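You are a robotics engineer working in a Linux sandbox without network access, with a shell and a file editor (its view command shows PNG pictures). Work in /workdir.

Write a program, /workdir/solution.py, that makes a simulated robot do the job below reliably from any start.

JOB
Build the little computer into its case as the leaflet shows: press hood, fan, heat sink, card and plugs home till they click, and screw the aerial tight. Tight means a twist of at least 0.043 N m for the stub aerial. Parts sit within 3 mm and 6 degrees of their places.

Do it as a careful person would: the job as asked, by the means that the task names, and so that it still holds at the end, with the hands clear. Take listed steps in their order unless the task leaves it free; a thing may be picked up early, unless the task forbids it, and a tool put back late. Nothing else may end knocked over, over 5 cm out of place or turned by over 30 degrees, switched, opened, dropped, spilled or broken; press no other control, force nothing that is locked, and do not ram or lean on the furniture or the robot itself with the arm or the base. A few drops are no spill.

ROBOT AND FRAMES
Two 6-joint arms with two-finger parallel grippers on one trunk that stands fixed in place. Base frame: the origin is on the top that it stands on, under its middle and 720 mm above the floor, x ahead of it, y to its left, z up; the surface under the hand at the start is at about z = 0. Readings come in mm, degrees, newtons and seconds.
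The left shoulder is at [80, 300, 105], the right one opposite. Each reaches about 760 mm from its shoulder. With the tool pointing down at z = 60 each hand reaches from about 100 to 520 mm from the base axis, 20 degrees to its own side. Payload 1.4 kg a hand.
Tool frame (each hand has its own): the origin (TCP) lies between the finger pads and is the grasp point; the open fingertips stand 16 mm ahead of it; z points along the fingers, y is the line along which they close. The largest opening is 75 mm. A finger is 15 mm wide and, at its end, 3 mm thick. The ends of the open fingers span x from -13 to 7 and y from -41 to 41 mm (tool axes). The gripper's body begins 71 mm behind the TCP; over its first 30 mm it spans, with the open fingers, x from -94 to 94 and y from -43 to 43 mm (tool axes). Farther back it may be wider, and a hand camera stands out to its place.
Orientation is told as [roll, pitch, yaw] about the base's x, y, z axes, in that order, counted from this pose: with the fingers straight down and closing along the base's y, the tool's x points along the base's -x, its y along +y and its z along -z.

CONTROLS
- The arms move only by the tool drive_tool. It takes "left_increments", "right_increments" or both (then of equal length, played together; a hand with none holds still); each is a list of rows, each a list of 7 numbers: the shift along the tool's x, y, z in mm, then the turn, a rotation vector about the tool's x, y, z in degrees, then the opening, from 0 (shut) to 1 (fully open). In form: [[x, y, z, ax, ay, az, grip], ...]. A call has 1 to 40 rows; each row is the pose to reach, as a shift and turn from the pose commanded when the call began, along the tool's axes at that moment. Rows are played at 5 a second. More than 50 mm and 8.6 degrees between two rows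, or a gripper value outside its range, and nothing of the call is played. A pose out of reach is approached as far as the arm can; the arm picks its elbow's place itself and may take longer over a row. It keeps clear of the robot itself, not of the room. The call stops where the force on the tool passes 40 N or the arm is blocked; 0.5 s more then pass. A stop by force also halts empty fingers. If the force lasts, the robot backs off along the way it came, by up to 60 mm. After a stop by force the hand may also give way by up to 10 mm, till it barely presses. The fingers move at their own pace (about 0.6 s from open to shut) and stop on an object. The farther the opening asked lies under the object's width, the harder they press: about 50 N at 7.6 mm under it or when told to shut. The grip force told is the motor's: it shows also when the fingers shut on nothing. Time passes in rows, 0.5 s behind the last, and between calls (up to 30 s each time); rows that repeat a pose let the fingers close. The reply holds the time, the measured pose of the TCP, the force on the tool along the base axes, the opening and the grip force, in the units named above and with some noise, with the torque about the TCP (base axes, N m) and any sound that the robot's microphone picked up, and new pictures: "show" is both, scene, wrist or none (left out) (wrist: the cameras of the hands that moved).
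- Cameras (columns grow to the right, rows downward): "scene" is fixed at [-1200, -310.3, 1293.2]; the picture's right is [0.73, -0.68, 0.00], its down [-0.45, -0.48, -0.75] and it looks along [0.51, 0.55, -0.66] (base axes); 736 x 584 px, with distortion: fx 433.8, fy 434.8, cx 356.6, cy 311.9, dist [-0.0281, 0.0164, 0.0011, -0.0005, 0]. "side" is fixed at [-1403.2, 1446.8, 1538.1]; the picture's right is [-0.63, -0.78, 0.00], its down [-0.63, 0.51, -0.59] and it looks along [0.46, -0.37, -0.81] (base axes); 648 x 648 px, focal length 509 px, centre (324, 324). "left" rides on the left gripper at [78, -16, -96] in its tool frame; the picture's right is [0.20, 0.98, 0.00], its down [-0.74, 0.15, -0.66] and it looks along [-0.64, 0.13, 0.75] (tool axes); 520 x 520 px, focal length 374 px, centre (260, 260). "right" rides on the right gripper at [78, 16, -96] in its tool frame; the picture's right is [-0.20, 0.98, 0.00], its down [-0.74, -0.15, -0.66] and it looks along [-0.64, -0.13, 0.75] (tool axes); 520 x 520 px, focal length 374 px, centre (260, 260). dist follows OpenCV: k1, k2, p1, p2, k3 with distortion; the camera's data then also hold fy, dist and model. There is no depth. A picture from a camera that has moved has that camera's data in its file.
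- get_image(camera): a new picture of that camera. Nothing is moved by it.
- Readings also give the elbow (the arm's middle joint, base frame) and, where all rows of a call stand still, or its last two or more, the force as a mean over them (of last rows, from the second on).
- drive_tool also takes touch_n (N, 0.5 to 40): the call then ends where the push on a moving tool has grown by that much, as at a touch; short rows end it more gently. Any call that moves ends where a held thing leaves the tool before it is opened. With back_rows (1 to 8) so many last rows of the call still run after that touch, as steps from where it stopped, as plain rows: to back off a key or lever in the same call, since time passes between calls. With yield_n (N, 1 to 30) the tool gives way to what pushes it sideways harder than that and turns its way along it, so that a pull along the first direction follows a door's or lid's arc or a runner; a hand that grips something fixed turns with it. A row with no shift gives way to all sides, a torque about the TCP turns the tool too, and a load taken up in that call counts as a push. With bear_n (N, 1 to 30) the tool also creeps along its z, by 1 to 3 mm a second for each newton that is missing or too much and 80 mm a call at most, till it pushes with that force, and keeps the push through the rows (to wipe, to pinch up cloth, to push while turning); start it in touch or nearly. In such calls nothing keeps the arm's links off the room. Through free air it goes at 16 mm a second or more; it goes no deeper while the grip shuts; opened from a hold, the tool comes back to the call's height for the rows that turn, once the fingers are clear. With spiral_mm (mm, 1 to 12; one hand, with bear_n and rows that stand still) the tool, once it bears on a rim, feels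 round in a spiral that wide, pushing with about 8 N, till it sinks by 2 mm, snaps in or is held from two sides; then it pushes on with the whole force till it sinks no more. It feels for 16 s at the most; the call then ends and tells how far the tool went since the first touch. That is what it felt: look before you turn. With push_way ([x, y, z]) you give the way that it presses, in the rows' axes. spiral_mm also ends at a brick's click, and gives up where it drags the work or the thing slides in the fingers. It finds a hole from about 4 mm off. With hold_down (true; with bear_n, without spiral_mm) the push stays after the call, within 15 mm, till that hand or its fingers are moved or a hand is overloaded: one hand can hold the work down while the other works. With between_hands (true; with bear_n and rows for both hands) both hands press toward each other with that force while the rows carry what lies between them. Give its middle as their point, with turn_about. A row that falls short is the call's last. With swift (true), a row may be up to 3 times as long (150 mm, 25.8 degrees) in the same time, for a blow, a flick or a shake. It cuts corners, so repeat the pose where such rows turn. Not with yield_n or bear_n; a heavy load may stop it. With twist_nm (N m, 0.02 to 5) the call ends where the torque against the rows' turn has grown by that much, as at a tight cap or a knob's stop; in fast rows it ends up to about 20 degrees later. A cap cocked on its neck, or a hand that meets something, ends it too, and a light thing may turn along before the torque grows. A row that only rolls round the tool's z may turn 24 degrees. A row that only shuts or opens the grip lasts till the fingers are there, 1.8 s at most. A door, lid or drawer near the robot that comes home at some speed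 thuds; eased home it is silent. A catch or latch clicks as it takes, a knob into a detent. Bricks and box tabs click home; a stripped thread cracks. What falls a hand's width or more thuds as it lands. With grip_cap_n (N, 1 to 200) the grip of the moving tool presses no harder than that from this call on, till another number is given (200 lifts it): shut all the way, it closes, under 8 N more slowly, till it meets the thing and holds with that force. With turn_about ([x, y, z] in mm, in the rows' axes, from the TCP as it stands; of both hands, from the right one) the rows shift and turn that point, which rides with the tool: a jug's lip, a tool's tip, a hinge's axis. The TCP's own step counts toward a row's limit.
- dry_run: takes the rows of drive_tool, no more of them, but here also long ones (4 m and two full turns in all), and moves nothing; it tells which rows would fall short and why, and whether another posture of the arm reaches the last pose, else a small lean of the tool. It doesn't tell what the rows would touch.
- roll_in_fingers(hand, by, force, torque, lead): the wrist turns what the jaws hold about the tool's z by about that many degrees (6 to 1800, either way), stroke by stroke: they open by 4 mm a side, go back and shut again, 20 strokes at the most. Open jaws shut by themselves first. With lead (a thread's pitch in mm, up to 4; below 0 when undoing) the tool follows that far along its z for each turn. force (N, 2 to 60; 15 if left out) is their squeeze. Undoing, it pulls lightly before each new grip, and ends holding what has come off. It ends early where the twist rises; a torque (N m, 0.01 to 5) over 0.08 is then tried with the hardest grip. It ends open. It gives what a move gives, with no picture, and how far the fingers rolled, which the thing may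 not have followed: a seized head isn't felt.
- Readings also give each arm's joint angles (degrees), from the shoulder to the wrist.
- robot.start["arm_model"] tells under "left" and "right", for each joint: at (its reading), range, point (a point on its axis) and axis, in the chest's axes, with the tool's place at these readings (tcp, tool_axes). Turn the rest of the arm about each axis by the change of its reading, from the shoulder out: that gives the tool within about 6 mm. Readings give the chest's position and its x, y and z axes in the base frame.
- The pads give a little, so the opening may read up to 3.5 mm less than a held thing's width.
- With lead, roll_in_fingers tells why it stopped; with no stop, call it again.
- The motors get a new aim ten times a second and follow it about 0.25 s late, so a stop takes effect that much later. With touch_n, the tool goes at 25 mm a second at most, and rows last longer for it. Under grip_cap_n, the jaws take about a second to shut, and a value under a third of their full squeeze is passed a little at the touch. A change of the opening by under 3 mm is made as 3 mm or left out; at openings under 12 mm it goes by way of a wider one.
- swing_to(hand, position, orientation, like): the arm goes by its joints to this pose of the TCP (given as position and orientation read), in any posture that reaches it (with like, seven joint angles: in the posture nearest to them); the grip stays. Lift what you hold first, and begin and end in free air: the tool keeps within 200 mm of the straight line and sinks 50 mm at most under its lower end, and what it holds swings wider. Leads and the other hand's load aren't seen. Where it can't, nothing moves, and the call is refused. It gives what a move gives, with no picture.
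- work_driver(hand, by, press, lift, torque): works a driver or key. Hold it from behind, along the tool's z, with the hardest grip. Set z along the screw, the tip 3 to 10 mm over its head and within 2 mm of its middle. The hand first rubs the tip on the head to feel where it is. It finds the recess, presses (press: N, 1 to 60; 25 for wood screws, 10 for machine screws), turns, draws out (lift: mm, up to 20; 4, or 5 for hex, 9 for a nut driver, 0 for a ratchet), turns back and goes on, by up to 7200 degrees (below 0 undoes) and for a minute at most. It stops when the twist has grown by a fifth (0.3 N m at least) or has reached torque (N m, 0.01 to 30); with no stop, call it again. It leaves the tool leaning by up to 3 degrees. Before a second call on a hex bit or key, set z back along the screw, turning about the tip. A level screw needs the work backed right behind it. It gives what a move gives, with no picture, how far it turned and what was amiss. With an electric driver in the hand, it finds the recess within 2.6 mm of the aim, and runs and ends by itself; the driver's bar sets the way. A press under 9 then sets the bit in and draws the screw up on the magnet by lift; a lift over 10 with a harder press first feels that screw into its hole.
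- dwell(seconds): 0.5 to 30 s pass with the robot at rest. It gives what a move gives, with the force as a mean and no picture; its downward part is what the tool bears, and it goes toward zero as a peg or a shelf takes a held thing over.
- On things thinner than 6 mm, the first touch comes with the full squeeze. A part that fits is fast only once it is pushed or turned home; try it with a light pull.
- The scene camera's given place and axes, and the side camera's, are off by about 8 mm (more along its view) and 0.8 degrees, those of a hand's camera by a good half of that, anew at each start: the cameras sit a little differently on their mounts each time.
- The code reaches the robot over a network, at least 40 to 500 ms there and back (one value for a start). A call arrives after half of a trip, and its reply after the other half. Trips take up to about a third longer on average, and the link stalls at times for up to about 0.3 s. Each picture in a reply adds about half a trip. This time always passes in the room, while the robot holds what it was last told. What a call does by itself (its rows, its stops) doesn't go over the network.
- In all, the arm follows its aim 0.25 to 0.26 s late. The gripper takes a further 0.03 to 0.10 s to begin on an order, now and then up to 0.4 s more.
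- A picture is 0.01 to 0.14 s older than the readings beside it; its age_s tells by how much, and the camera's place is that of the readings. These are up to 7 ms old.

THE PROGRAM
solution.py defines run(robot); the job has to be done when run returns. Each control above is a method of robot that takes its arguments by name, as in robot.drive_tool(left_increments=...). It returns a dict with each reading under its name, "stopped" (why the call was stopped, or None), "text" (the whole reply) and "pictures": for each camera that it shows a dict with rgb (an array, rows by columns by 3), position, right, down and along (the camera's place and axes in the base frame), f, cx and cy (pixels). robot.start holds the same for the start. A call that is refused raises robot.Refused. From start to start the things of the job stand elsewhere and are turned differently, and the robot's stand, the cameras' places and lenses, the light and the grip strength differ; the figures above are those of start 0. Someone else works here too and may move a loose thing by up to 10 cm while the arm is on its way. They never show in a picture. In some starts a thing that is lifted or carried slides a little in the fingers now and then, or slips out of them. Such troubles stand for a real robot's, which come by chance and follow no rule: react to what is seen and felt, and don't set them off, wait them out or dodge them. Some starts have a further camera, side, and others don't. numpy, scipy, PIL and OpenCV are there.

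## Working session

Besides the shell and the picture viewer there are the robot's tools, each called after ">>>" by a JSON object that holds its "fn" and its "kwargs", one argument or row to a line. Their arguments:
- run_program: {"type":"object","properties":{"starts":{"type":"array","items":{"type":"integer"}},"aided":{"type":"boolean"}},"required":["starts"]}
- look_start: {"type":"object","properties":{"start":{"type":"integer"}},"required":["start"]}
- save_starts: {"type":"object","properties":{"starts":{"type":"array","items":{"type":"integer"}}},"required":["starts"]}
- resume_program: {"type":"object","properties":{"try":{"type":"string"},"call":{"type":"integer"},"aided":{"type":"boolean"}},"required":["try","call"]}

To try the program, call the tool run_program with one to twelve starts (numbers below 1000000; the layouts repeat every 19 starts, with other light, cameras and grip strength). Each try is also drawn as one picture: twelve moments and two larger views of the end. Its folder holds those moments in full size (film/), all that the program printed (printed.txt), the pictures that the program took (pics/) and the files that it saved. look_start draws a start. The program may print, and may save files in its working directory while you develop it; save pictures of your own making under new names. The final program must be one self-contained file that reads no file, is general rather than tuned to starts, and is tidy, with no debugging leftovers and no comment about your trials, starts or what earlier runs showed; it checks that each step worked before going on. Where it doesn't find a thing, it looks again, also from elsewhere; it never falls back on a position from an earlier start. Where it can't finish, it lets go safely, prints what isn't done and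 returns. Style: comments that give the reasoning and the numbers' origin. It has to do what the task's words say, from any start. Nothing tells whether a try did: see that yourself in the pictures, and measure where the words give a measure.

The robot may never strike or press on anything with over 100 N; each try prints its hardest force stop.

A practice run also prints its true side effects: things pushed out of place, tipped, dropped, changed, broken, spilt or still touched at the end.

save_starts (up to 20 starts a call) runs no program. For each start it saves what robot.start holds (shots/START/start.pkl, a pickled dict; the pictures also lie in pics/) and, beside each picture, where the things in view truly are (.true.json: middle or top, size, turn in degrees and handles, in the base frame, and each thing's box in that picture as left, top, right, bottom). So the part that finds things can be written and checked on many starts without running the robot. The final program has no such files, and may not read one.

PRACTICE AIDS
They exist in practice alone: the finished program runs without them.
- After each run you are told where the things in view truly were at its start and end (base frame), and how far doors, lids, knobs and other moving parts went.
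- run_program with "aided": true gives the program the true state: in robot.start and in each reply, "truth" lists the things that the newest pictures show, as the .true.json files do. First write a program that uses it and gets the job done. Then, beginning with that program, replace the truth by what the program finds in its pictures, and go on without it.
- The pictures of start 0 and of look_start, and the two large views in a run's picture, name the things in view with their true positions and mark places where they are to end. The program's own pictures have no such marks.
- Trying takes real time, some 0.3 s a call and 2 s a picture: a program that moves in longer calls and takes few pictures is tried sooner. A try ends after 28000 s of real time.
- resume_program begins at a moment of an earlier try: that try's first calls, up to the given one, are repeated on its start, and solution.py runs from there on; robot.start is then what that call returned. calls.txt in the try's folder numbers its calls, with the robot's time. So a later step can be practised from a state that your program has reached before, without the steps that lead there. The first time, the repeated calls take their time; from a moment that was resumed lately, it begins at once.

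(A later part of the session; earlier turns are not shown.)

```bash
cd /workdir; cat src/p0_head.py src/p1_shapes.py
```

```text
"""Build the little computer into its case, in the leaflet's order.

The arms' readings are off by millimetres and degrees, far more than the parts' chamfers allow.
So everything is done by sight: edge models of the parts are fitted to the hand cameras' pictures,
and one Kalman filter turns these fits into the places of the parts and the errors of the arms.
A part is lined up over its place in one picture with that place, pressed home, and looked at again.
Lengths are in mm and angles in degrees throughout.
"""
import functools
import itertools
from dataclasses import dataclass

import cv2
import numpy as np
from scipy.optimize import minimize, nnls

cv2.setNumThreads(1)


class Trouble(Exception):
    """A step that did not work; the message says what was seen or felt."""


class Slid(Trouble):
    """A part has turned in the fingers, so the plan for it no longer holds."""


class Missing(Trouble):
    """A thing is not where it was, and has to be looked for."""


class Lost(Trouble):
    """A thing has been looked for everywhere, in vain."""


# ---------------------------------------------------------------------------------------------
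# Rigid motions, as 4 x 4 matrices. A small one is also a 6-vector: shift, then rotation vector.

def pose(shift=(0, 0, 0), turn=(0, 0, 0)):
    m = np.eye(4)
    m[:3, :3] = cv2.Rodrigues(np.radians(np.array(turn, float)))[0]
    m[:3, 3] = shift
    return m


def frame(axes, origin):
    """A pose from axes (as columns) that were told with rounding."""
    u, _, v = np.linalg.svd(axes)
    m = pose(origin)
    m[:3, :3] = u @ v
    return m


def flat(x=0.0, y=0.0, z=0.0, yaw=0.0):
    return pose((x, y, z), (0, 0, yaw))


def about(point, turn):
    return pose(point, turn) @ pose(-point)


def inv(m):
    out = np.eye(4)
    out[:3, :3] = m[:3, :3].T
    out[:3, 3] = -m[:3, :3].T @ m[:3, 3]
    return out


def step(d):
    return pose(d[:3], d[3:])


def diff(a, b):
    """The 6-vector d, in the axes of a, with a @ step(d) = b."""
    m = inv(a) @ b
    return np.concatenate([m[:3, 3], np.degrees(cv2.Rodrigues(m[:3, :3])[0].ravel())])


def adjoint(m):
    """Carries a small motion from the frame m into the frame that m is given in."""
    out = np.zeros((6, 6))
    out[:3, :3] = out[3:, 3:] = m[:3, :3]
    out[:3, 3:] = np.radians(np.cross(m[:3, 3], m[:3, :3].T).T)
    return out


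def carry(m, points):
    return points @ m[:3, :3].T + m[:3, 3]


def norm(v):
    return np.linalg.norm(v, axis=-1)


def unit(v):
    return v / np.maximum(norm(v), 1e-12)[..., None]


def wrap(angle):
    return (angle + 180) % 360 - 180


def tilt_of(m):
    return np.degrees(np.arccos(np.clip(m[2, 2], -1, 1)))


def raised(tool, rise, slant=False):
    """The tool so much higher: straight over where it is, or with slant back along its fingers."""
    return pose(rise * tool[:3, 2] / min(tool[2, 2], -0.5) if slant else (0, 0, rise)) @ tool


DOWN = pose(turn=(0, 180, 0))  # the tool at roll, pitch and yaw 0
WIDEST = 75.0  # the opening at grip 1


# ---------------------------------------------------------------------------------------------
# Shapes: edges to look for, and convex solids that hide edges and stand in the hand's way.

CORNERS = ((1, 1), (-1, 1), (-1, -1), (1, -1))


def oblong(width, depth, radius=0.0):
    """A rectangle's outline, anticlockwise, with rounded corners if there is a radius."""
    if not radius:
        return np.multiply(CORNERS, (width / 2, depth / 2))
    arcs = np.pi / 2 * (np.arange(4)[:, None] + np.linspace(0, 1, 4))
    centres = oblong(width - 2 * radius, depth - 2 * radius)[:, None]
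    return (centres + radius * np.stack([np.cos(arcs), np.sin(arcs)], -1)).reshape(-1, 2)


def circle(diameter, sides=16, turn=0.0):
    angles = np.radians(turn + 360 * np.arange(sides) / sides)
    return diameter / 2 * np.c_[np.cos(angles), np.sin(angles)]


def level(outline, at, z):
    return np.c_[outline + at, np.full(len(outline), z)]


class Shape:
    def __init__(self):
        self.edges, self.solids = [], []

    def edge(self, start, end, face, other_face, weight=1.0):
        columns = np.broadcast_arrays(*map(np.atleast_2d, (start, end, face, other_face)))
        self.edges.append(np.c_[np.hstack(columns), np.full(len(columns[0]), weight)])

    def hull(self, rings, foot=True, head=True, solid=True, edges=True, hollow=False, weight=1.0):
        """A convex body through a stack of rings, or with hollow a hole of that form."""
        after = [np.roll(ring, -1, 0) for ring in rings]
        sides = [unit(np.cross(after[i + 1] - rings[i], rings[i + 1] - after[i])) for i in range(len(rings) - 1)]
        bottom, top = (unit(np.cross(rings[i], after[i]).sum(0)) for i in (0, -1))
        faces = [-bottom] + [-side if hollow else side for side in sides] + [top]
        if edges:
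            for i in range(not foot, len(rings) - (not head)):
                self.edge(rings[i], after[i], faces[i], faces[i + 1], weight)
        if edges and not hollow:
            for low, high, side in zip(rings, rings[1:], sides):
                self.edge(low, high, side, np.roll(side, 1, 0), weight)
        if solid and not hollow:
            points, normals = np.concatenate(rings), np.concatenate(sides + [[-bottom, top]])
            middle = (points.max(0) + points.min(0)) / 2
            self.solids.append((normals, (points @ normals.T).max(0), middle, norm(points - middle).max()))
        return self

    def loft(self, at, levels, **how):
        return self.hull([level(outline, at, z) for z, outline in levels], **how)

    def prism(self, at, outline, low, high, **how):
        return self.loft(at, [(low, outline), (high, outline)], **how)

    def turned(self, at, profile, **how):
        return self.loft(at, [(z, circle(diameter)) for z, diameter in profile], **how)

    def mark(self, at, outline, z, weight=1.0, up=1):
        """An outline that shows on a face that looks up or down: print, or the mouth of a hole."""
        ring = level(outline, at, z)
        self.edge(ring, np.roll(ring, -1, 0), (0, 0, up), (0, 0, 0), weight)
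        return self

    def done(self, spacing=1.0):
        """Cuts the edges into samples."""
        edges = np.concatenate(self.edges)
        lengths = norm(edges[:, 3:6] - edges[:, :3])
        counts = np.maximum(np.round(lengths / spacing), 1).astype(int)
        part = np.concatenate([(np.arange(n) + 0.5) / n for n in counts])
        start, end, self.face, self.other_face, weight = np.split(np.repeat(edges, counts, 0), [3, 6, 9, 12], 1)
        self.points, self.way = start + (end - start) * part[:, None], unit(end - start)
        self.length, self.weight = np.repeat(lengths / counts, counts), weight[:, 0]
        # A crease of 45 degrees or more shows by itself, a softer one only on the outline.
        self.sharp = (self.face * self.other_face).sum(1) < 0.72
        self.low, self.high = self.points.min(0), self.points.max(0)
        self.middle, self.radius = (self.low + self.high) / 2, norm(self.high - self.low) / 2
        # One sample for each 4 mm cube is enough to tell how near two shapes come.
        self.sparse = self.points[np.unique(np.round(self.points / 4), axis=0, return_index=True)[1]]
        return self

    def heights(self, at):
        """The lowest and the highest z of the shape at this pose."""
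        z = self.points @ at[2, :3] + at[2, 3]
        return z.min(), z.max()

    def resting(self, at):
        """The same attitude, with the shape's middle over the origin and its lowest point on the table."""
        return pose(-np.r_[carry(at, self.middle)[:2], self.heights(at)[0]]) @ at

    def settled(self, at):
        """The pose into which the shape tips from this one on the bare table, as its middle sinks."""
        def tipped(turn):
            return flat(*carry(at, self.middle)[:2]) @ self.resting(pose(turn=(*turn, 0)) @ at)

        first = {"initial_simplex": circle(4, 3), "xatol": 0.05}
        return tipped(minimize(lambda turn: carry(tipped(turn), self.middle)[2], (0, 0), method="Nelder-Mead", options=first).x)

    def hides(self, eye, points, grow=-0.08):
        """Which of the points lie behind or inside a solid, seen from the eye."""
        hidden = np.zeros(len(points), bool)
        rays = points - eye
        ranges = norm(rays)
        for normals, offsets, middle, radius in self.solids:
            along = rays @ (middle - eye) / ranges
            near = ((middle - eye) ** 2).sum() - along ** 2 < (radius + 1 + grow) ** 2
            k = np.flatnonzero(near & ~hidden & (along - radius < ranges))
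            if len(k):
                rate = rays[k] @ normals.T + 1e-12
                cut = (offsets + grow - normals @ eye) / rate
                hidden[k] = np.where(rate < 0, cut, 0).max(1) < np.minimum(np.where(rate > 0, cut, 1).min(1), 1)
        return hidden

    def distance(self, points, most):
        """How near the points come to a solid (never too much), counted up to most."""
        for normals, offsets, middle, radius in self.solids:
            near = points[norm(points - middle) < radius + most]
            if len(near):
                most = min(most, (near @ normals.T - offsets).max(1).min())
        return most


def gap(a, at_a, b, at_b, most):
    """The room between two placed shapes, counted up to most."""
    b_in_a = inv(at_a) @ at_b
    if norm(carry(b_in_a, b.middle) - a.middle) > a.radius + b.radius + most:
        return most
    return b.distance(carry(inv(b_in_a), a.sparse), a.distance(carry(b_in_a, b.sparse), most))


# The sizes below were measured in close pictures from several sides, to about 0.1 mm. Each part's
# origin is under its middle; put together, all have the base's axes, with its FRONT mark at -y.

def base_shape():
    s = Shape().prism((0, 0), oblong(149.1, 99.6, 7.4), 2.7, 10)
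    s.prism((3.4, 0), oblong(57, 30), 10, 15.9, foot=False)
    for a, b in CORNERS:
        s.turned((39 * a, 23.5 * b), [(10, 7.8), (15.9, 7.8)])
        s.turned((39 * a, 23.5 * b), [(15.9, 3.9), (21.2, 3.9), (23, 1.7)], foot=False)
    for a in (1, -1):
        s.turned((53 * a, 16 * a), [(10, 6), (15.6, 6), (19, 2.6)])
        s.mark((26.3 * a, 0), np.array([[0, -45.7], [4, -35], [-4, -35]]), 10, weight=2)
    return s.done()


def board_shape():
    s = Shape().prism((0, 0), oblong(88, 56, 2.1), 0, 1.9)
    for a, b in CORNERS:
        s.mark((39 * a, 23.5 * b), circle(5), 1.9)
    s.loft((-18, -8), [(1.9, oblong(13.8, 13.8)), (4.8, oblong(13.8, 13.8)), (6, oblong(12.2, 12.2))])
    s.loft((-14, 19), [(1.9, oblong(27.9, 3.3)), (7, oblong(27.9, 3.3)), (8, oblong(27, 1.6))])
    for y in (0, -17):
        s.prism((22.05, y), oblong(16, 8.7), 1.9, 15.3)
    s.prism((26, 18), circle(8.8, 6, 30), 1.9, 8.7)
    s.turned((26, 18), [(8.7, 5), (15.2, 5), (16.9, 3.1)], foot=False)
    s.turned((3.1, -20.9), [(1.9, 5.8), (9.6, 5.8)])
    s.prism((-39.9, 0), oblong(7.7, 9.8), 1.9, 5.4)
    s.prism((3.9, -2.1), oblong(8.2, 11.8), 1.9, 3.2, foot=False)
    return s.done()


def sink_shape():
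    """A plate with 25 fins; the inner ones stand in each other's shade, and show only their tops."""
    s = Shape().prism((0, 0), oblong(22, 22), 0, 6, head=False).mark((0, 0), oblong(14.4, 14.4), 0, up=-1)
    for at in itertools.product(4.8 * np.arange(-2, 3), repeat=2):
        s.prism(at, oblong(3, 3), 6, 18, foot=False, edges=max(np.abs(at)) > 9, weight=0.5).mark(at, oblong(3, 3), 18, 0.5)
    return s.done()


def card_shape():
    s = Shape().prism((0, 0), oblong(33, 7.9), 0, 8).prism((0, 0), oblong(33, 2), 8, 24.8)
    for x in (-8.1, 8.1):
        s.prism((x, 0), oblong(9.9, 4.7), 11.9, 20.8)
    return s.mark((0, 0), oblong(28.4, 3.8), 0, up=-1).done(0.7)


def hood_shape():
    s = Shape().prism((0, 0), oblong(117.7, 58.7, 3), 35.2, 37.8, solid=False)
    s.prism((24, 0), oblong(28, 51), 35.2, 37.8, hollow=True)
    for at, size in (((-24, 0), (68, 58.7)), ((48, 0), (20, 58.7)), ((24, 27.4), (30, 3.8)), ((24, -27.4), (30, 3.8))):
        s.prism(at, oblong(*size), 35.2, 37.8, edges=False)  # the roof round the window
    s.mark((-18, -8), circle(25, 32), 37.8)
    for a, b in CORNERS:
        s.turned((-18 + 13 * a, -8 + 13 * b), [(37.8, 2.9), (43, 2.9), (43.8, 1.4)])
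    for a in (1, -1):
        s.prism((57.2 * a, 0), oblong(3.6, 58.2), 9.5, 35.2, foot=False)
        s.prism((53.1 * a, 0), oblong(12, 58.5), 0, 9.5)
    return s.done()


def fan_shape():
    s = Shape().prism((0, 0), oblong(34, 34, 2), 0, 14.9, solid=False)
    s.prism((0, 0), oblong(34, 34, 2), 0, 13.4, edges=False)
    for a, b in CORNERS:
        s.mark((13 * a, 13 * b), circle(3.8), 14.9)
    return s.mark((0, 0), circle(21.5, 32), 14.9).mark((0, 0), circle(9.9, 24), 13.5).done()


def aerial_shape():
    s = Shape().turned((0, 0), [(0, 10.6), (8, 10.6)])
    for profile in ([(8, 10.8), (50.6, 10.8)], [(50.6, 10.8), (57, 7.8)], [(57, 7.8), (90, 6.3), (92, 4.4)]):
        s.turned((0, 0), profile, foot=False)
    return s.done()


def plug_shape(height):
    """A metal end, a body with edges rounded by 2 mm, and a dark band that stands a little proud."""
    arc = [(2 * np.sin(a), oblong(14 + 4 * np.cos(a), 4.35 + 4 * np.cos(a), 2 * np.cos(a) + 0.05)) for a in np.radians([0, 30, 60, 90])]
    s = Shape().prism((0, 0), oblong(12, 4.5), 0, 10.6, weight=0.5)
    s.loft((0, 0), [(12.5 - z, outline) for z, outline in arc[::-1]] + [(height - 2 + z, outline) for z, outline in arc])
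    return s.prism((0, 0), oblong(18.4, 8.75, 2), height - 11.2, height - 9.6, solid=False, weight=0.6).done()


def holder_shape():
    s = Shape().prism((0, 0), oblong(110, 80), 0, 11.8)
    for x in (-28, 28):
        s.prism((x, -20), oblong(21.7, 14.3), 11.8, 22)
    return s.done()


@functools.lru_cache(40)
def hand_shape(opening):
    """The fingers at this opening, with their carriages and the gripper's body behind them."""
    def section(z, side):
        back = (16 - z) / 72
        inner, outer = 3.6 * back - 0.35, np.interp(-z, [-16, 11, 56], [2.84, 7.3, 25.3])
        front, rear = 4.8 + 1.24 * back, -7.8 - 62.6 * back
        ring = np.array([[front, inner, z], [front, outer, z], [rear, inner + 2, z], [rear, inner, z]])
        ring[:, 1] = side * (ring[:, 1] + opening / 2)
        return ring[::side]

    s = Shape()
    for side in (1, -1):
        s.hull([section(-11, side), section(16, side)], foot=False)
        s.hull([section(-56, side), section(-11, side)], edges=False)
        low, high = section(-50, side), section(-11, side)
        faces = unit(np.cross(np.roll(high, -1, 0) - low, high - np.roll(low, -1, 0)))
        s.edge(low, high, faces, np.roll(faces, 1, 0))
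    # Weight 0: the carriages, the body and the camera only hide things and take up room.
    s.prism((-39, 0), oblong(110, opening + 76), -75, -50, weight=0)
    s.prism((-39, 0), oblong(110, 100), -190, -75, weight=0)
    s.hull([level(oblong(size, 70), (58 + size / 2, 0), z) for z, size in ((-125, 42), (-98, 42), (-73, 22))], solid=False, weight=0)
    return s.done(1.5)
```

```bash
cd /workdir; cat src/p2_vision.py src/p3_arm.py
```

```text
# ---------------------------------------------------------------------------------------------
# Pictures: fitting a shape's edges to those that a picture shows.

class Lens:
    def __init__(self, picture):
        self.focal, self.size = picture["f"], np.array(picture["rgb"].shape[1::-1])
        self.centre = np.array([picture["cx"], picture["cy"]]) - 0.5

    def project(self, points):
        return self.focal * points[..., :2] / points[..., 2:] + self.centre

    def inside(self, points, margin=3):
        pixels = self.project(points)
        return (points[..., 2] > 20) & ((pixels > margin) & (pixels < self.size - 1 - margin)).all(-1)

    def apart(self, shape, at, other_at):
        """How far apart two poses of a shape look, in pixels."""
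        return norm(self.project(carry(at, shape.sparse)) - self.project(carry(other_at, shape.sparse))).mean()

    @staticmethod
    def sample(image, pixels, how=cv2.INTER_LINEAR):
        pixels = pixels.astype(np.float32)
        return cv2.remap(image, pixels[..., 0], pixels[..., 1], how, borderMode=cv2.BORDER_REPLICATE)


class Picture(Lens):
    FAINT = 0.06  # the contrast, as a part of the brightness for each pixel, of an edge that counts half

    def __init__(self, picture):
        super().__init__(picture)
        self.rgb = picture["rgb"]  #D
        self.image = cv2.GaussianBlur(picture["rgb"].astype(np.float32) / 255, (0, 0), 0.6)
        self.gx, self.gy = (cv2.Scharr(self.image, cv2.CV_32F, *way) / 32 for way in ((1, 0), (0, 1)))
        self.light = self.image.mean(2) + 0.08
        self.maps, self.colours = None, {}

    def tint(self):
        """The logarithms of red to green, of blue to green and of brightness, less the table's,
        which takes out the camera's colour cast. The table is the commonest colour near its tan."""
        logs = np.log(self.image + 0.03)
        tint = np.dstack([logs[..., 0] - logs[..., 1], logs[..., 2] - logs[..., 1], logs.mean(2)])
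        some, table = tint[::4, ::4].reshape(-1, 3), np.array([0.16, -0.26, 0])
        for width in (0.12, 0.08, 0.05, 0.05):
            table = np.average(some, 0, np.exp(-0.5 * (norm((some - table)[:, :2]) / width) ** 2) + 1e-12)
        return tint - table.astype(np.float32)

    def likeness(self, colour):
        """How like the colour each pixel is, or one within two pixels of it (0 to 1)."""
        if colour not in self.colours:
            mean, spread = np.array(colour, np.float32)
            self.colours[colour] = cv2.dilate(np.exp(-0.5 * (((self.tint - mean) / spread) ** 2).sum(2)), np.ones((4, 4)))
        return self.colours[colour]

    def bare(self):
        """Where the picture shows nothing but table: roughly its colour, in light or shade, and no
        edge. The leaflets' paper is like that too, but only in patches under 60 pixels wide."""
        plain = np.hypot(norm(self.gx), norm(self.gy)) < self.FAINT * self.light
        tan = norm((cv2.blur(self.tint, (3, 3))[..., :2] - (0.04, -0.04)) / (0.16, 0.17)) < 1
        mask = cv2.morphologyEx(np.uint8(plain & tan), cv2.MORPH_OPEN, np.ones((7, 7)))
        patches = cv2.connectedComponents(mask)[1]
        return np.uint8(np.isin(patches, patches[cv2.distanceTransform(np.pad(mask, 1), cv2.DIST_L2, 3)[1:-1, 1:-1] > 30]))

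    def visible(self, shape, at, others):
        """The edge samples in view, for a shape at this pose to the camera and the others round it."""
        eye = inv(at)[:3, 3]
        to_eye = unit(eye - shape.points)
        a, b = (to_eye * shape.face).sum(1), (to_eye * shape.other_face).sum(1)
        k = np.flatnonzero(np.where(shape.sharp, np.maximum(a, b) > 0.06, a * b < 0) & (shape.weight > 0))
        k = k[self.inside(carry(at, shape.points[k]))]
        k = k[~shape.hides(eye, shape.points[k])]
        for other, other_at, grow in others:
            back = inv(other_at)
            k = k[~other.hides(back[:3, 3], carry(back @ at, shape.points[k]), grow)]
        return k

    def lines(self, shape, at, k):
        """For these samples: place to the camera, pixel, normal in the picture, and weight in pixels."""
        points = carry(at, shape.points[k])
        pixels = self.project(points)
        along = 10 * (self.project(points + 0.1 * shape.way[k] @ at[:3, :3].T) - pixels)
        return points, pixels, unit(along)[:, ::-1] * (-1, 1), norm(along) * shape.length[k] * shape.weight[k]

    def shown(self, shape, at, others):
        """The length of the edges in view, in pixels."""
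        return self.lines(shape, at, self.visible(shape, at, others))[3].sum()

    def match(self, pixels, normals, spread):
        """How far along each normal the likeliest edge lies, and how sure it is (0 to 1)."""
        reach = np.ceil(2.2 * spread + 1)
        offsets = np.arange(-reach, reach + 0.01, 0.5)
        at = pixels[:, None] + offsets[:, None] * normals[:, None]
        gx, gy = (self.sample(g, at, cv2.INTER_CUBIC) for g in (self.gx, self.gy))
        nx, ny = normals.T[..., None, None]
        across, along = norm(gx * nx + gy * ny), norm(gy * nx - gx * ny)[:, 1:-1]
        a, b, c = across[:, :-2], across[:, 1:-1], across[:, 2:]
        peaks = offsets[1:-1] + 0.25 * np.clip((a - c) / np.minimum(a - 2 * b + c, -1e-9), -1, 1)
        contrast = np.maximum(b - 1.2 * along, 0) / self.sample(self.light, at)[:, 1:-1]
        sure = ((b >= a) & (b > c)) * contrast ** 2 / (contrast ** 2 + self.FAINT ** 2)
        merit = sure * (1 + 1.5 * np.minimum(contrast, 0.5)) * np.exp(-0.5 * (peaks / spread) ** 2)
        best = np.arange(len(merit)), merit.argmax(1)
        return peaks[best], sure[best]

    def slopes(self, points, normals, at):
        """How each sample moves along its normal, in pixels, for a small motion of the shape."""
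        g = np.c_[normals, -(normals * points[:, :2]).sum(1) / points[:, 2]] * (self.focal / points[:, 2:])
        return np.c_[g @ at[:3, :3], np.radians(np.cross(points - at[:3, 3], g) @ at[:3, :3])]

    def fit(self, shape, at, prior, cov, others, spreads=(3, 2, 1.4, 1, 1, 0.8)):
        """Pulls the shape onto the picture's edges, within ever narrower bands (pixels)."""
        stiffness = np.linalg.inv(cov)
        for i, spread in enumerate(spreads):
            if i % 3 == 0:
                k = self.visible(shape, at, others)
            if len(k) < 20:
                return NO_FIT
            points, pixels, normals, weight = self.lines(shape, at, k)
            miss, sure = self.match(pixels, normals, spread)
            slopes, pull, d = self.slopes(points, normals, at), stiffness @ diff(at, prior), np.zeros(6)
            for _ in range(3):
                # Blur ties neighbouring pixels together: three of them count as one measurement.
                w = sure * weight / 3 / ((spread / 2) ** 2 + (miss - slopes @ d) ** 2)
                info = slopes.T @ (slopes * w[:, None])
                d = np.linalg.solve(info + stiffness, slopes.T @ (w * miss) + pull)
            at = at @ step(d)
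        miss = miss - slopes @ d
        score = np.average(sure * np.exp(-0.5 * (miss / 0.7) ** 2), weights=weight)
        return Fit(at, float(score), float(weight.sum()), info, slopes.T @ (w * miss))

    def edge_maps(self):
        """For each of 12 directions, how much nearer an edge of it lies than is usual thereabouts."""
        if self.maps is None:
            xx, xy, yy = ((a * b).sum(2) for a, b in ((self.gx, self.gx), (self.gx, self.gy), (self.gy, self.gy)))
            power = np.hypot(xx - yy, 2 * xy)
            sure = power / (power + (1.3 * self.FAINT * self.light) ** 2)
            heading = np.arctan2(2 * xy, xx - yy)
            self.maps = []
            for angle in np.arange(12) * np.pi / 6:
                m = sure * np.maximum(3 * np.cos(heading - np.float32(angle)) - 2, 0)
                m = cv2.GaussianBlur(cv2.dilate(m, np.ones((2, 2))), (0, 0), 1.0)
                self.maps.append(m - 0.7 * cv2.blur(m, (15, 15)))
        return self.maps

    def slide(self, shape, at, cov, k, reach, samples=150):
        """The best match of the edge samples k within reach pixels, and the likeliest pose that gives it."""
        k = k[self.inside(carry(at, shape.points[k]))]
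        if len(k) < 20:
            return 0.0, at
        points, pixels, normals, weight = self.lines(shape, at, k)
        picks = np.searchsorted(np.cumsum(weight), (np.arange(samples) + 0.5) / samples * weight.sum())
        ways = np.round(np.arctan2(normals[picks, 1], normals[picks, 0]) * 12 / np.pi).astype(int) % 12
        maps, votes = self.edge_maps(), np.zeros((2 * reach + 1, 2 * reach + 1), np.float32)
        for (u, v), way in zip(np.round(pixels[picks] + 0.5).astype(int), ways):
            top, left = max(reach - v, 0), max(reach - u, 0)
            patch = maps[way][v - reach + top:v + reach + 1, u - reach + left:u + reach + 1]
            votes[top:top + patch.shape[0], left:left + patch.shape[1]] += patch
        shift = np.array(np.unravel_index(votes.argmax(), votes.shape))[::-1] - reach
        middle = carry(inv(at), points[picks].mean(0))
        goal = self.project(carry(at, middle)) + shift
        for _ in range(3):
            point = carry(at, middle)
            slopes = self.slopes(np.array([point, point]), np.eye(2), at)
            at = at @ step(cov @ slopes.T @ np.linalg.solve(slopes @ cov @ slopes.T, goal - self.project(point)))
        return float(votes.max()) / samples, at

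    def search(self, shape, at, cov, others, keep=3):
        """Fits a shape that may be further off than fit reaches: up to 2.5 deviations of cov."""
        points = carry(at, shape.sparse)
        points = points[self.inside(points)]
        if len(points) < 5:
            return NO_FIT
        root = np.linalg.cholesky(cov)
        moves = np.stack([self.slopes(points, np.tile(way, (len(points), 1)), at) @ root for way in np.eye(2)], 1)
        reach = int(np.clip(3 * np.linalg.norm(moves.mean(0), 2), 4, 70))
        # Sliding covers any shift in the picture. What is left over (mostly turn and size) is
        # tried in steps of 2.5 pixels or more, along the two ways in which it is largest.
        _, sizes, ways = np.linalg.svd((moves - moves.mean(0)).reshape(-1, 6) / np.sqrt(len(points)), False)
        counts = np.minimum(np.floor(sizes[:2] + 0.2), (5, 2))
        strides = 2.5 / np.maximum(counts + 0.5, 1)
        k = self.visible(shape, at, others)
        slid = [self.slide(shape, at @ step(root @ ((mix * strides) @ ways[:2])), cov, k, reach)
                for mix in itertools.product(*(np.arange(-n, n + 1) for n in counts))]
        slid.sort(key=lambda found: -found[0])
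        widest = max(3.0, 2.5 * sizes[2], *(strides * sizes[:2]))
        spreads = np.geomspace(widest, 0.8, 4 + round(3 * np.log(widest)))
        return max((self.fit(shape, start, at, cov, others, spreads) for _, start in slid[:keep]), key=lambda fit: fit.score)


@dataclass
class Fit:
    at: np.ndarray    # the shape's pose to the camera
    score: float      # the part of its visible edges that the picture bears out
    pixels: float     # the length of these edges
    info: np.ndarray  # what the picture alone tells of the pose (inverse covariance) ...
    pull: np.ndarray  # ... and where it would move it (times info)


NO_FIT = Fit(np.eye(4), 0.0, 0.0, np.zeros((6, 6)), np.zeros(6))


# ---------------------------------------------------------------------------------------------
# An arm as its motors read it.

class Arm:
    JOINTS = [0, 1, 3, 4, 5, 6]  # the third of the seven that are listed does not move
    # Friction stops each joint this far short of its aim. The amount repeats well, so a joint
    # that always arrives from the same side, aimed that much beyond, lands within 0.1 degrees.
    LAG = np.array([0.38, 0.95, 0.75, 0.58, 0.75, 0.6])
    # The sides to arrive from: those of a hand that sinks; the first and fifth cancel sideways.
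    ARRIVE = np.array([1, 1, 1, -1, 1, 1])
    RUN_UP = np.array([0.7, 1.1, 1.1, 1.1, 1.0, 0.9])  # longer than a joint's jerk as it breaks loose
    JERK = 0.3  # a joint that breaks loose jumps about this far: smaller moves are left out
    STIFFNESS = np.array([1.4, 1.4, 1.4, 0.175, 0.175, 0.175])  # N m a degree, from lag and force readings

    def __init__(self, robot, side):
        self.robot, self.side = robot, side
        model, chest = robot.start["arm_model"][side], robot.start["chest position"]
        self.zero = np.array(model["at"])[self.JOINTS]
        self.points = np.array(model["point"])[self.JOINTS] + chest
        self.axes = unit(np.array(model["axis"])[self.JOINTS])
        self.limits = np.array(model["range"], float)[self.JOINTS].T
        # Leaning back further or folding tighter, the arm would meet its own stand; at 12 degrees
        # the elbow is straight, and near that small moves of the tool need large ones of the joints.
        self.limits[0, 1], self.limits[:, 2], self.limits[1, 3] = -55, (22, 158), 86.5
        self.tool_at_zero = frame(np.transpose(model["tool_axes"]), np.add(model["tcp"], chest))
        self.clicks = 0
        self.read(robot.start)
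        self.aim, self.doubt, self.grip = self.tool, 1.0, min(self.opening / WIDEST, 1)
        self.surprise = np.zeros(6)  #D

    def chain(self, joints):
        """The tool's pose, and a point and the axis of each joint."""
        m, points, axes = np.eye(4), [], []
        for point, axis, angle in zip(self.points, self.axes, joints - self.zero):
            points.append(carry(m, point))
            axes.append(m[:3, :3] @ axis)
            link = pose(turn=axis * angle)
            link[:3, 3] = point - link[:3, :3] @ point
            m = m @ link
        return m @ self.tool_at_zero, np.array(points), np.array(axes)

    def forward(self, joints):
        return self.chain(joints)[0]

    def guess(self, goal):
        """Joint angles that point the arm at a pose, with the elbow up."""
        reach = goal[:2, 3] - self.points[0, :2]
        bearing, yaw = np.degrees(np.arctan2([reach[1], -goal[0, 1]], [reach[0], goal[1, 1]]))
        return np.array([bearing, 0, 0, 0, 0, wrap(bearing - yaw)]) * self.axes[0, 2] + (0, 20, 90, 70, 90, 0)

    def solve(self, goal, seed=None, margin=None):
        """Joint angles for a pose, or None. With a margin they keep so far inside their
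        limits, and the tool leans as much as that needs."""
        joints, weights = np.array(self.guess(goal) if seed is None else seed, float), np.array([1, 1, 1, 0.5, 0.5, 0.5])
        for _ in range(25):
            tool, points, axes = self.chain(joints)
            error = weights * (np.kron(np.eye(2), tool[:3, :3]) @ diff(tool, goal))
            slopes = weights[:, None] * np.c_[np.radians(np.cross(axes, tool[:3, 3] - points)), axes].T
            held, allowed = np.zeros(6), np.zeros(6)
            for _ in range(1 if margin is None else 3):
                move = np.linalg.solve(slopes.T @ slopes + np.diag(0.002 + held), slopes.T @ error + held * allowed)
                move *= 25 / max(np.abs(move).max(), 25)
                if margin is not None:
                    clipped = np.clip(joints + move, self.limits[0] + margin, self.limits[1] - margin) - joints
                    over = np.abs(clipped - move) > 1e-6
                    held[over], allowed[over] = 1e4, clipped[over]
            joints += move
            if np.abs(move).max() < 0.01:
                return joints if norm(error[:3]) < (0.1 if margin is None else 5) else None
        return None

    def slack(self, joints):
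        """How far the joints stay from their limits, their lag allowed for."""
        return -np.inf if joints is None else (np.minimum(joints - self.limits[0], self.limits[1] - joints) - self.LAG).min()

    def read(self, reply):
        self.reply = reply
        self.clicks += any(line.startswith("heard") and ("snap" in line or "click" in line) for line in reply["text"].splitlines())
        roll, pitch, yaw = reply[self.side + "_orientation"]
        turned = flat(yaw=yaw) @ pose(turn=(0, pitch, 0)) @ pose(turn=(roll, 0, 0))
        self.tool = pose(reply[self.side + "_position"]) @ turned @ DOWN
        listed = np.array(reply[self.side + "_joint angles"])[self.JOINTS]
        solved = self.solve(self.tool, listed)  # the pose is told more finely than the angles
        self.joints = listed if solved is None else solved
        self.opening = reply[self.side + "_opening"]

    def push(self):
        """The upward force on the tool; friction alone shows as up to 4 N."""
        return self.reply[self.side + "_ft_force"][2]

    def aimed(self):
        joints = self.solve(self.aim, self.joints)
        return self.joints if joints is None else joints

    def rows(self, poses):
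        rows = [np.zeros(6)]
        for goal in poses:
            row = diff(self.aim, goal)
            # Beyond half a turn, the rotation vector must go on growing and not flip round.
            row[3:] = min(row[3:], row[3:] - 360 * unit(row[3:]), key=lambda turn: norm(turn - rows[-1][3:]))
            rows.append(row)
        return {self.side + "_increments": [row.tolist() + [self.grip] for row in rows[1:]]}

    def passes(self, poses):
        """Asks the arm whether it could play these poses, clear of its stops and of the robot itself."""
        some = poses[::-int(np.ceil(len(poses) / 40))][::-1]
        try:
            return "fall short" not in self.robot.dry_run(**self.rows(some))["text"]
        except self.robot.Refused:
            return False

    def drive(self, poses, grip=None, **options):
        """Plays the poses as rows; tells whether all were played. Rows count from the pose last
        commanded, which is not told, so it is kept in aim, and guessed anew after any stop."""
        if any(goal is not self.aim for goal in poses) and not self.passes(poses):
            print("   DRY", self.robot.dry)  #D
            raise Trouble(f"the {self.side} arm would fall short")
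        self.grip = self.grip if grip is None else float(np.clip(grip, 0, 1))
        show = options.pop("show", "none")
        for first in range(0, len(poses), 40):
            part = poses[first:first + 40]
            options["show"] = show if first + 40 >= len(poses) else "none"
            try:
                self.read(self.robot.drive_tool(**self.rows(part), **options))
            except self.robot.Refused as refusal:
                raise Trouble(f"a move was refused: {refusal}") from refusal
            self.aim = part[-1]
            if self.reply["stopped"] or "out of reach" in self.reply["text"]:
                self.aim, self.doubt = self.tool, 1.0
                return False
        return True

    def steady(self):
        """Makes the aim certain again: a swing sets it, even one to where the tool already is."""
        place = {key: self.reply[f"{self.side}_{key}"] for key in ("position", "orientation")}
        try:
            tool = self.tool
            self.read(self.robot.swing_to(hand=self.side, like=self.reply[self.side + "_joint angles"], **place))
            self.aim, self.doubt = tool, 0.1
        except self.robot.Refused:
            self.doubt = 1.0

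    def between(self, start, end, stride, turn):
        count = 1
        while True:
            way = np.linspace(start, end, count + 1)
            tools = [self.forward(joints) for joints in way]
            steps = np.array([diff(a, b) for a, b in zip(tools, tools[1:])])
            excess = max(norm(steps[:, :3]).max() / stride, norm(steps[:, 3:]).max() / turn)
            if excess <= 1:
                return list(way[1:])
            count = max(count + 1, int(count * excess))

    def through(self, stops, stride=45, turn=8.2):
        """Joint angles from the first stop through the others, that move the tool by at most
        stride mm and turn degrees each (a row may have 50 and 8.6)."""
        return [joints for start, end in zip(stops, stops[1:]) for joints in self.between(start, end, stride, turn)]

    def follow(self, way, exact=False, **options):
        """Plays joint angles through free air. Where the joints end, less the lag that their
        last motion leaves, shows what was really commanded. That is averaged into aim: each
        ending scatters by 0.15 degrees, and the lag changes by 0.3 over 30 degrees of travel."""
        expected = self.joints
        for joints in way:
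            expected = np.clip(expected, joints - self.LAG, joints + self.LAG)
        doubt = self.doubt + min(norm(way[-1] - self.joints) / 100, 0.4) ** 2 + 0.003
        if not self.drive([self.forward(joints) for joints in way], **options):
            return False
        gain = 0 if self.push() > 6 else doubt / (doubt + (0.15 if exact else 0.5) ** 2)
        self.surprise = self.joints - expected  #D
        self.aim, self.doubt = self.forward(way[-1] + gain * (self.joints - expected)), doubt * (1 - gain)
        return True

    def leading(self, way):
        """Rows for a way that starts where the joints are. Each joint is aimed ahead by its lag from
        the first row on, so that all of them start together."""
        moves = np.diff(way, axis=0)
        ahead = self.LAG * np.clip(3 * moves / (np.abs(moves).mean(0) + 1e-9), -1, 1)
        return np.where(np.abs(moves).sum(0) > self.JERK, way[1:] + ahead, way[0])

    def rates(self, joints, point):
        """How a point of the tool moves with each joint, in mm a degree."""
        tool, points, axes = self.chain(joints)
        return np.radians(np.cross(axes, carry(tool, point) - points))

    def load(self, joints, point, force):
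        """How far beyond these angles to aim, for the joints' springs to press straight down with
        this force at a point of the tool. (An aim that only lies deeper would tilt the soft wrist.)"""
        return -force * np.degrees(self.rates(joints, point)[:, 2]) / 1000 / self.STIFFNESS

    def swing(self, joints, point, drop):
        """The joint angles after the shoulder alone has lowered a point of the tool by drop."""
        return joints - np.eye(6)[1] * drop / self.rates(joints, point)[1, 2]

    def landing(self, joints, point):
        """The rows that bring every joint to its angle from the usual side. Some run-ups are
        lengthened, so that the given point of the tool comes straight down."""
        sideways = (self.ARRIVE[:, None] * self.rates(joints, point))[:, :2].T
        longer = nnls(np.r_[sideways, np.diag([0.5, 9, 9, 0.3, 0.3, 9])], np.r_[-sideways @ self.RUN_UP, np.zeros(6)])[0]
        run_up = self.ARRIVE * (self.RUN_UP + longer)
        rows = [-run_up - self.ARRIVE * self.LAG] * 2 + [self.ARRIVE * self.LAG - left * run_up for left in (0.85, 0.4, 0, 0)]
        return list(np.clip(joints + rows, self.limits[0] + 2, self.limits[1] - 2))


# ---------------------------------------------------------------------------------------------
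# What is known: a tree of frames with one covariance over all of them (an error-state Kalman
# filter). A part hangs from the table, a hand or another part; a camera from its hand.

class Belief:
    # What a joint's gear gives under the hand's weight, in degrees for each mm of its lever.
    SAG = np.array([0, 0.0009, 0.0009, 0.006, 0.006, 0])
    BIAS = np.array([1.2, 1.2, 1.2, 1.5, 1.5, 2.5])  # the readings' lasting errors
    STRAY = np.array([0.12, 0.12, 0.12, 0.2, 0.2, 0.2])  # and those that change with the posture

    def __init__(self, arms):
        self.arms, self.slots, self.cov = arms, {}, np.zeros((0, 0))
        self.parent, self.local, self.errors, self.posture = {}, {}, {}, {}
        for side, arm in arms.items():
            self.put(side + " foot", "table", pose(arm.points[0]), (4, 4, 2, 0.5, 0.5, 0.5))
            camera = arm.robot.start["pictures"][side]
            mount = inv(arm.tool) @ frame(np.c_[camera["right"], camera["down"], camera["along"]], camera["position"])
            self.put(side + " eye", side, mount, (2.5, 2.5, 5.5, 0.35, 0.35, 0.35))
            for kind, spread in (("bias", self.BIAS), ("stray", self.STRAY)):
                self.renew((side, kind), spread)
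                self.errors[side, kind] = np.zeros(6)
            self.posture[side] = arm.joints

    def renew(self, key, spread):
        if key not in self.slots:
            self.slots[key] = slice(len(self.cov), len(self.cov) + 6)
            self.cov = np.pad(self.cov, (0, 6))
        self.cov[self.slots[key]] = self.cov[:, self.slots[key]] = 0
        self.loosen(key, spread)

    def loosen(self, key, spread):
        """Adds doubt: six standard deviations, or a covariance."""
        self.cov[self.slots[key], self.slots[key]] += np.diag(np.square(spread)) if np.ndim(spread) == 1 else spread

    def put(self, name, parent, local, spread):
        self.parent[name], self.local[name] = parent, local
        self.renew(name, spread)

    def attach(self, name, parent):
        """Hangs a frame from another parent, where it is."""
        local, slopes = self.relative(parent, name)
        change = np.eye(len(self.cov))
        change[self.slots[name]] = slopes
        self.parent[name], self.local[name], self.cov = parent, local, change @ self.cov @ change.T

    def offsets(self, side, joints):
        tool, points, axes = self.arms[side].chain(joints)
        levers = (np.cross(carry(tool, np.array([-35, 0, -100])) - points, (0, 0, -1)) * axes).sum(1)
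        return self.errors[side, "bias"] + self.errors[side, "stray"] + self.SAG * levers

    def stand(self, side):
        return self.local[side + " foot"] @ pose(-self.arms[side].points[0])

    def tool_at(self, side, joints):
        """Where the tool truly is when the joints read so."""
        return self.stand(side) @ self.arms[side].forward(joints + self.offsets(side, joints))

    def joints_for(self, side, goal, seed=None, margin=None):
        """What the joints must read for the tool to be truly at the goal, or None."""
        arm, goal = self.arms[side], inv(self.stand(side)) @ goal
        joints = arm.solve(goal, seed)
        if margin is None:
            return None if joints is None else joints - self.offsets(side, joints - self.offsets(side, joints))
        near = seed if joints is None else joints
        return arm.solve(goal @ inv(arm.forward(near + self.offsets(side, near))) @ arm.forward(near), seed, margin)

    def where(self, name):
        if name == "table":
            return np.eye(4)
        if name in self.arms:
            return self.tool_at(name, self.arms[name].joints)
        return self.where(self.parent[name]) @ self.local[name]

    def slopes(self, name):
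        """How the frame moves, in the table's axes, with each number of the state."""
        if name == "table":
            return np.zeros((6, len(self.cov)))
        if name in self.arms:
            out, (_, points, axes) = self.slopes(name + " foot"), self.arms[name].chain(self.arms[name].joints)
            out[:, self.slots[name, "bias"]] = out[:, self.slots[name, "stray"]] = np.c_[np.radians(np.cross(points, axes)), axes].T
        else:
            out = self.slopes(self.parent[name])
            out[:, self.slots[name]] = adjoint(self.where(name))
        return out

    def relative(self, a, b):
        """The pose of b in a, and how it moves with the state."""
        at = self.where(b)
        return inv(self.where(a)) @ at, adjoint(inv(at)) @ (self.slopes(b) - self.slopes(a))

    def moved(self, side):
        """The passing errors fade over some 40 degrees of motion, and new ones come."""
        joints, key = self.arms[side].joints, (side, "stray")
        kept = np.exp(-norm(joints - self.posture[side]) / 40 - 0.02)
        self.errors[key] *= kept
        self.cov[self.slots[key]] *= kept
        self.cov[:, self.slots[key]] *= kept
        self.loosen(key, self.STRAY * np.sqrt(1 - kept ** 2))
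        self.posture[side] = joints

    def learn(self, eye, name, fit, floor):
        """Takes in a fit. No fit is better than the shape's sizes are: floor is its least covariance."""
        at, slopes = self.relative(eye, name)
        soften = np.linalg.inv(np.eye(6) + fit.info @ floor)
        info, evidence = soften @ fit.info, soften @ (fit.info @ diff(at, fit.at) + fit.pull)
        gain = self.cov @ slopes.T @ np.linalg.inv(np.eye(6) + info @ slopes @ self.cov @ slopes.T)
        change = gain @ evidence
        self.cov -= gain @ info @ slopes @ self.cov
        self.cov = (self.cov + self.cov.T) / 2
        for key, slot in self.slots.items():
            if key in self.local:
                self.local[key] = self.local[key] @ step(change[slot])
            else:
                self.errors[key] += change[slot]
        for side, arm in self.arms.items():
            # The wrist's pitch cannot be aimed over 86.5 degrees, and may stick where it truly is at 88.
            arm.limits[1, 3] = min(86.5, 88 - self.errors[side, "bias"][3])
```

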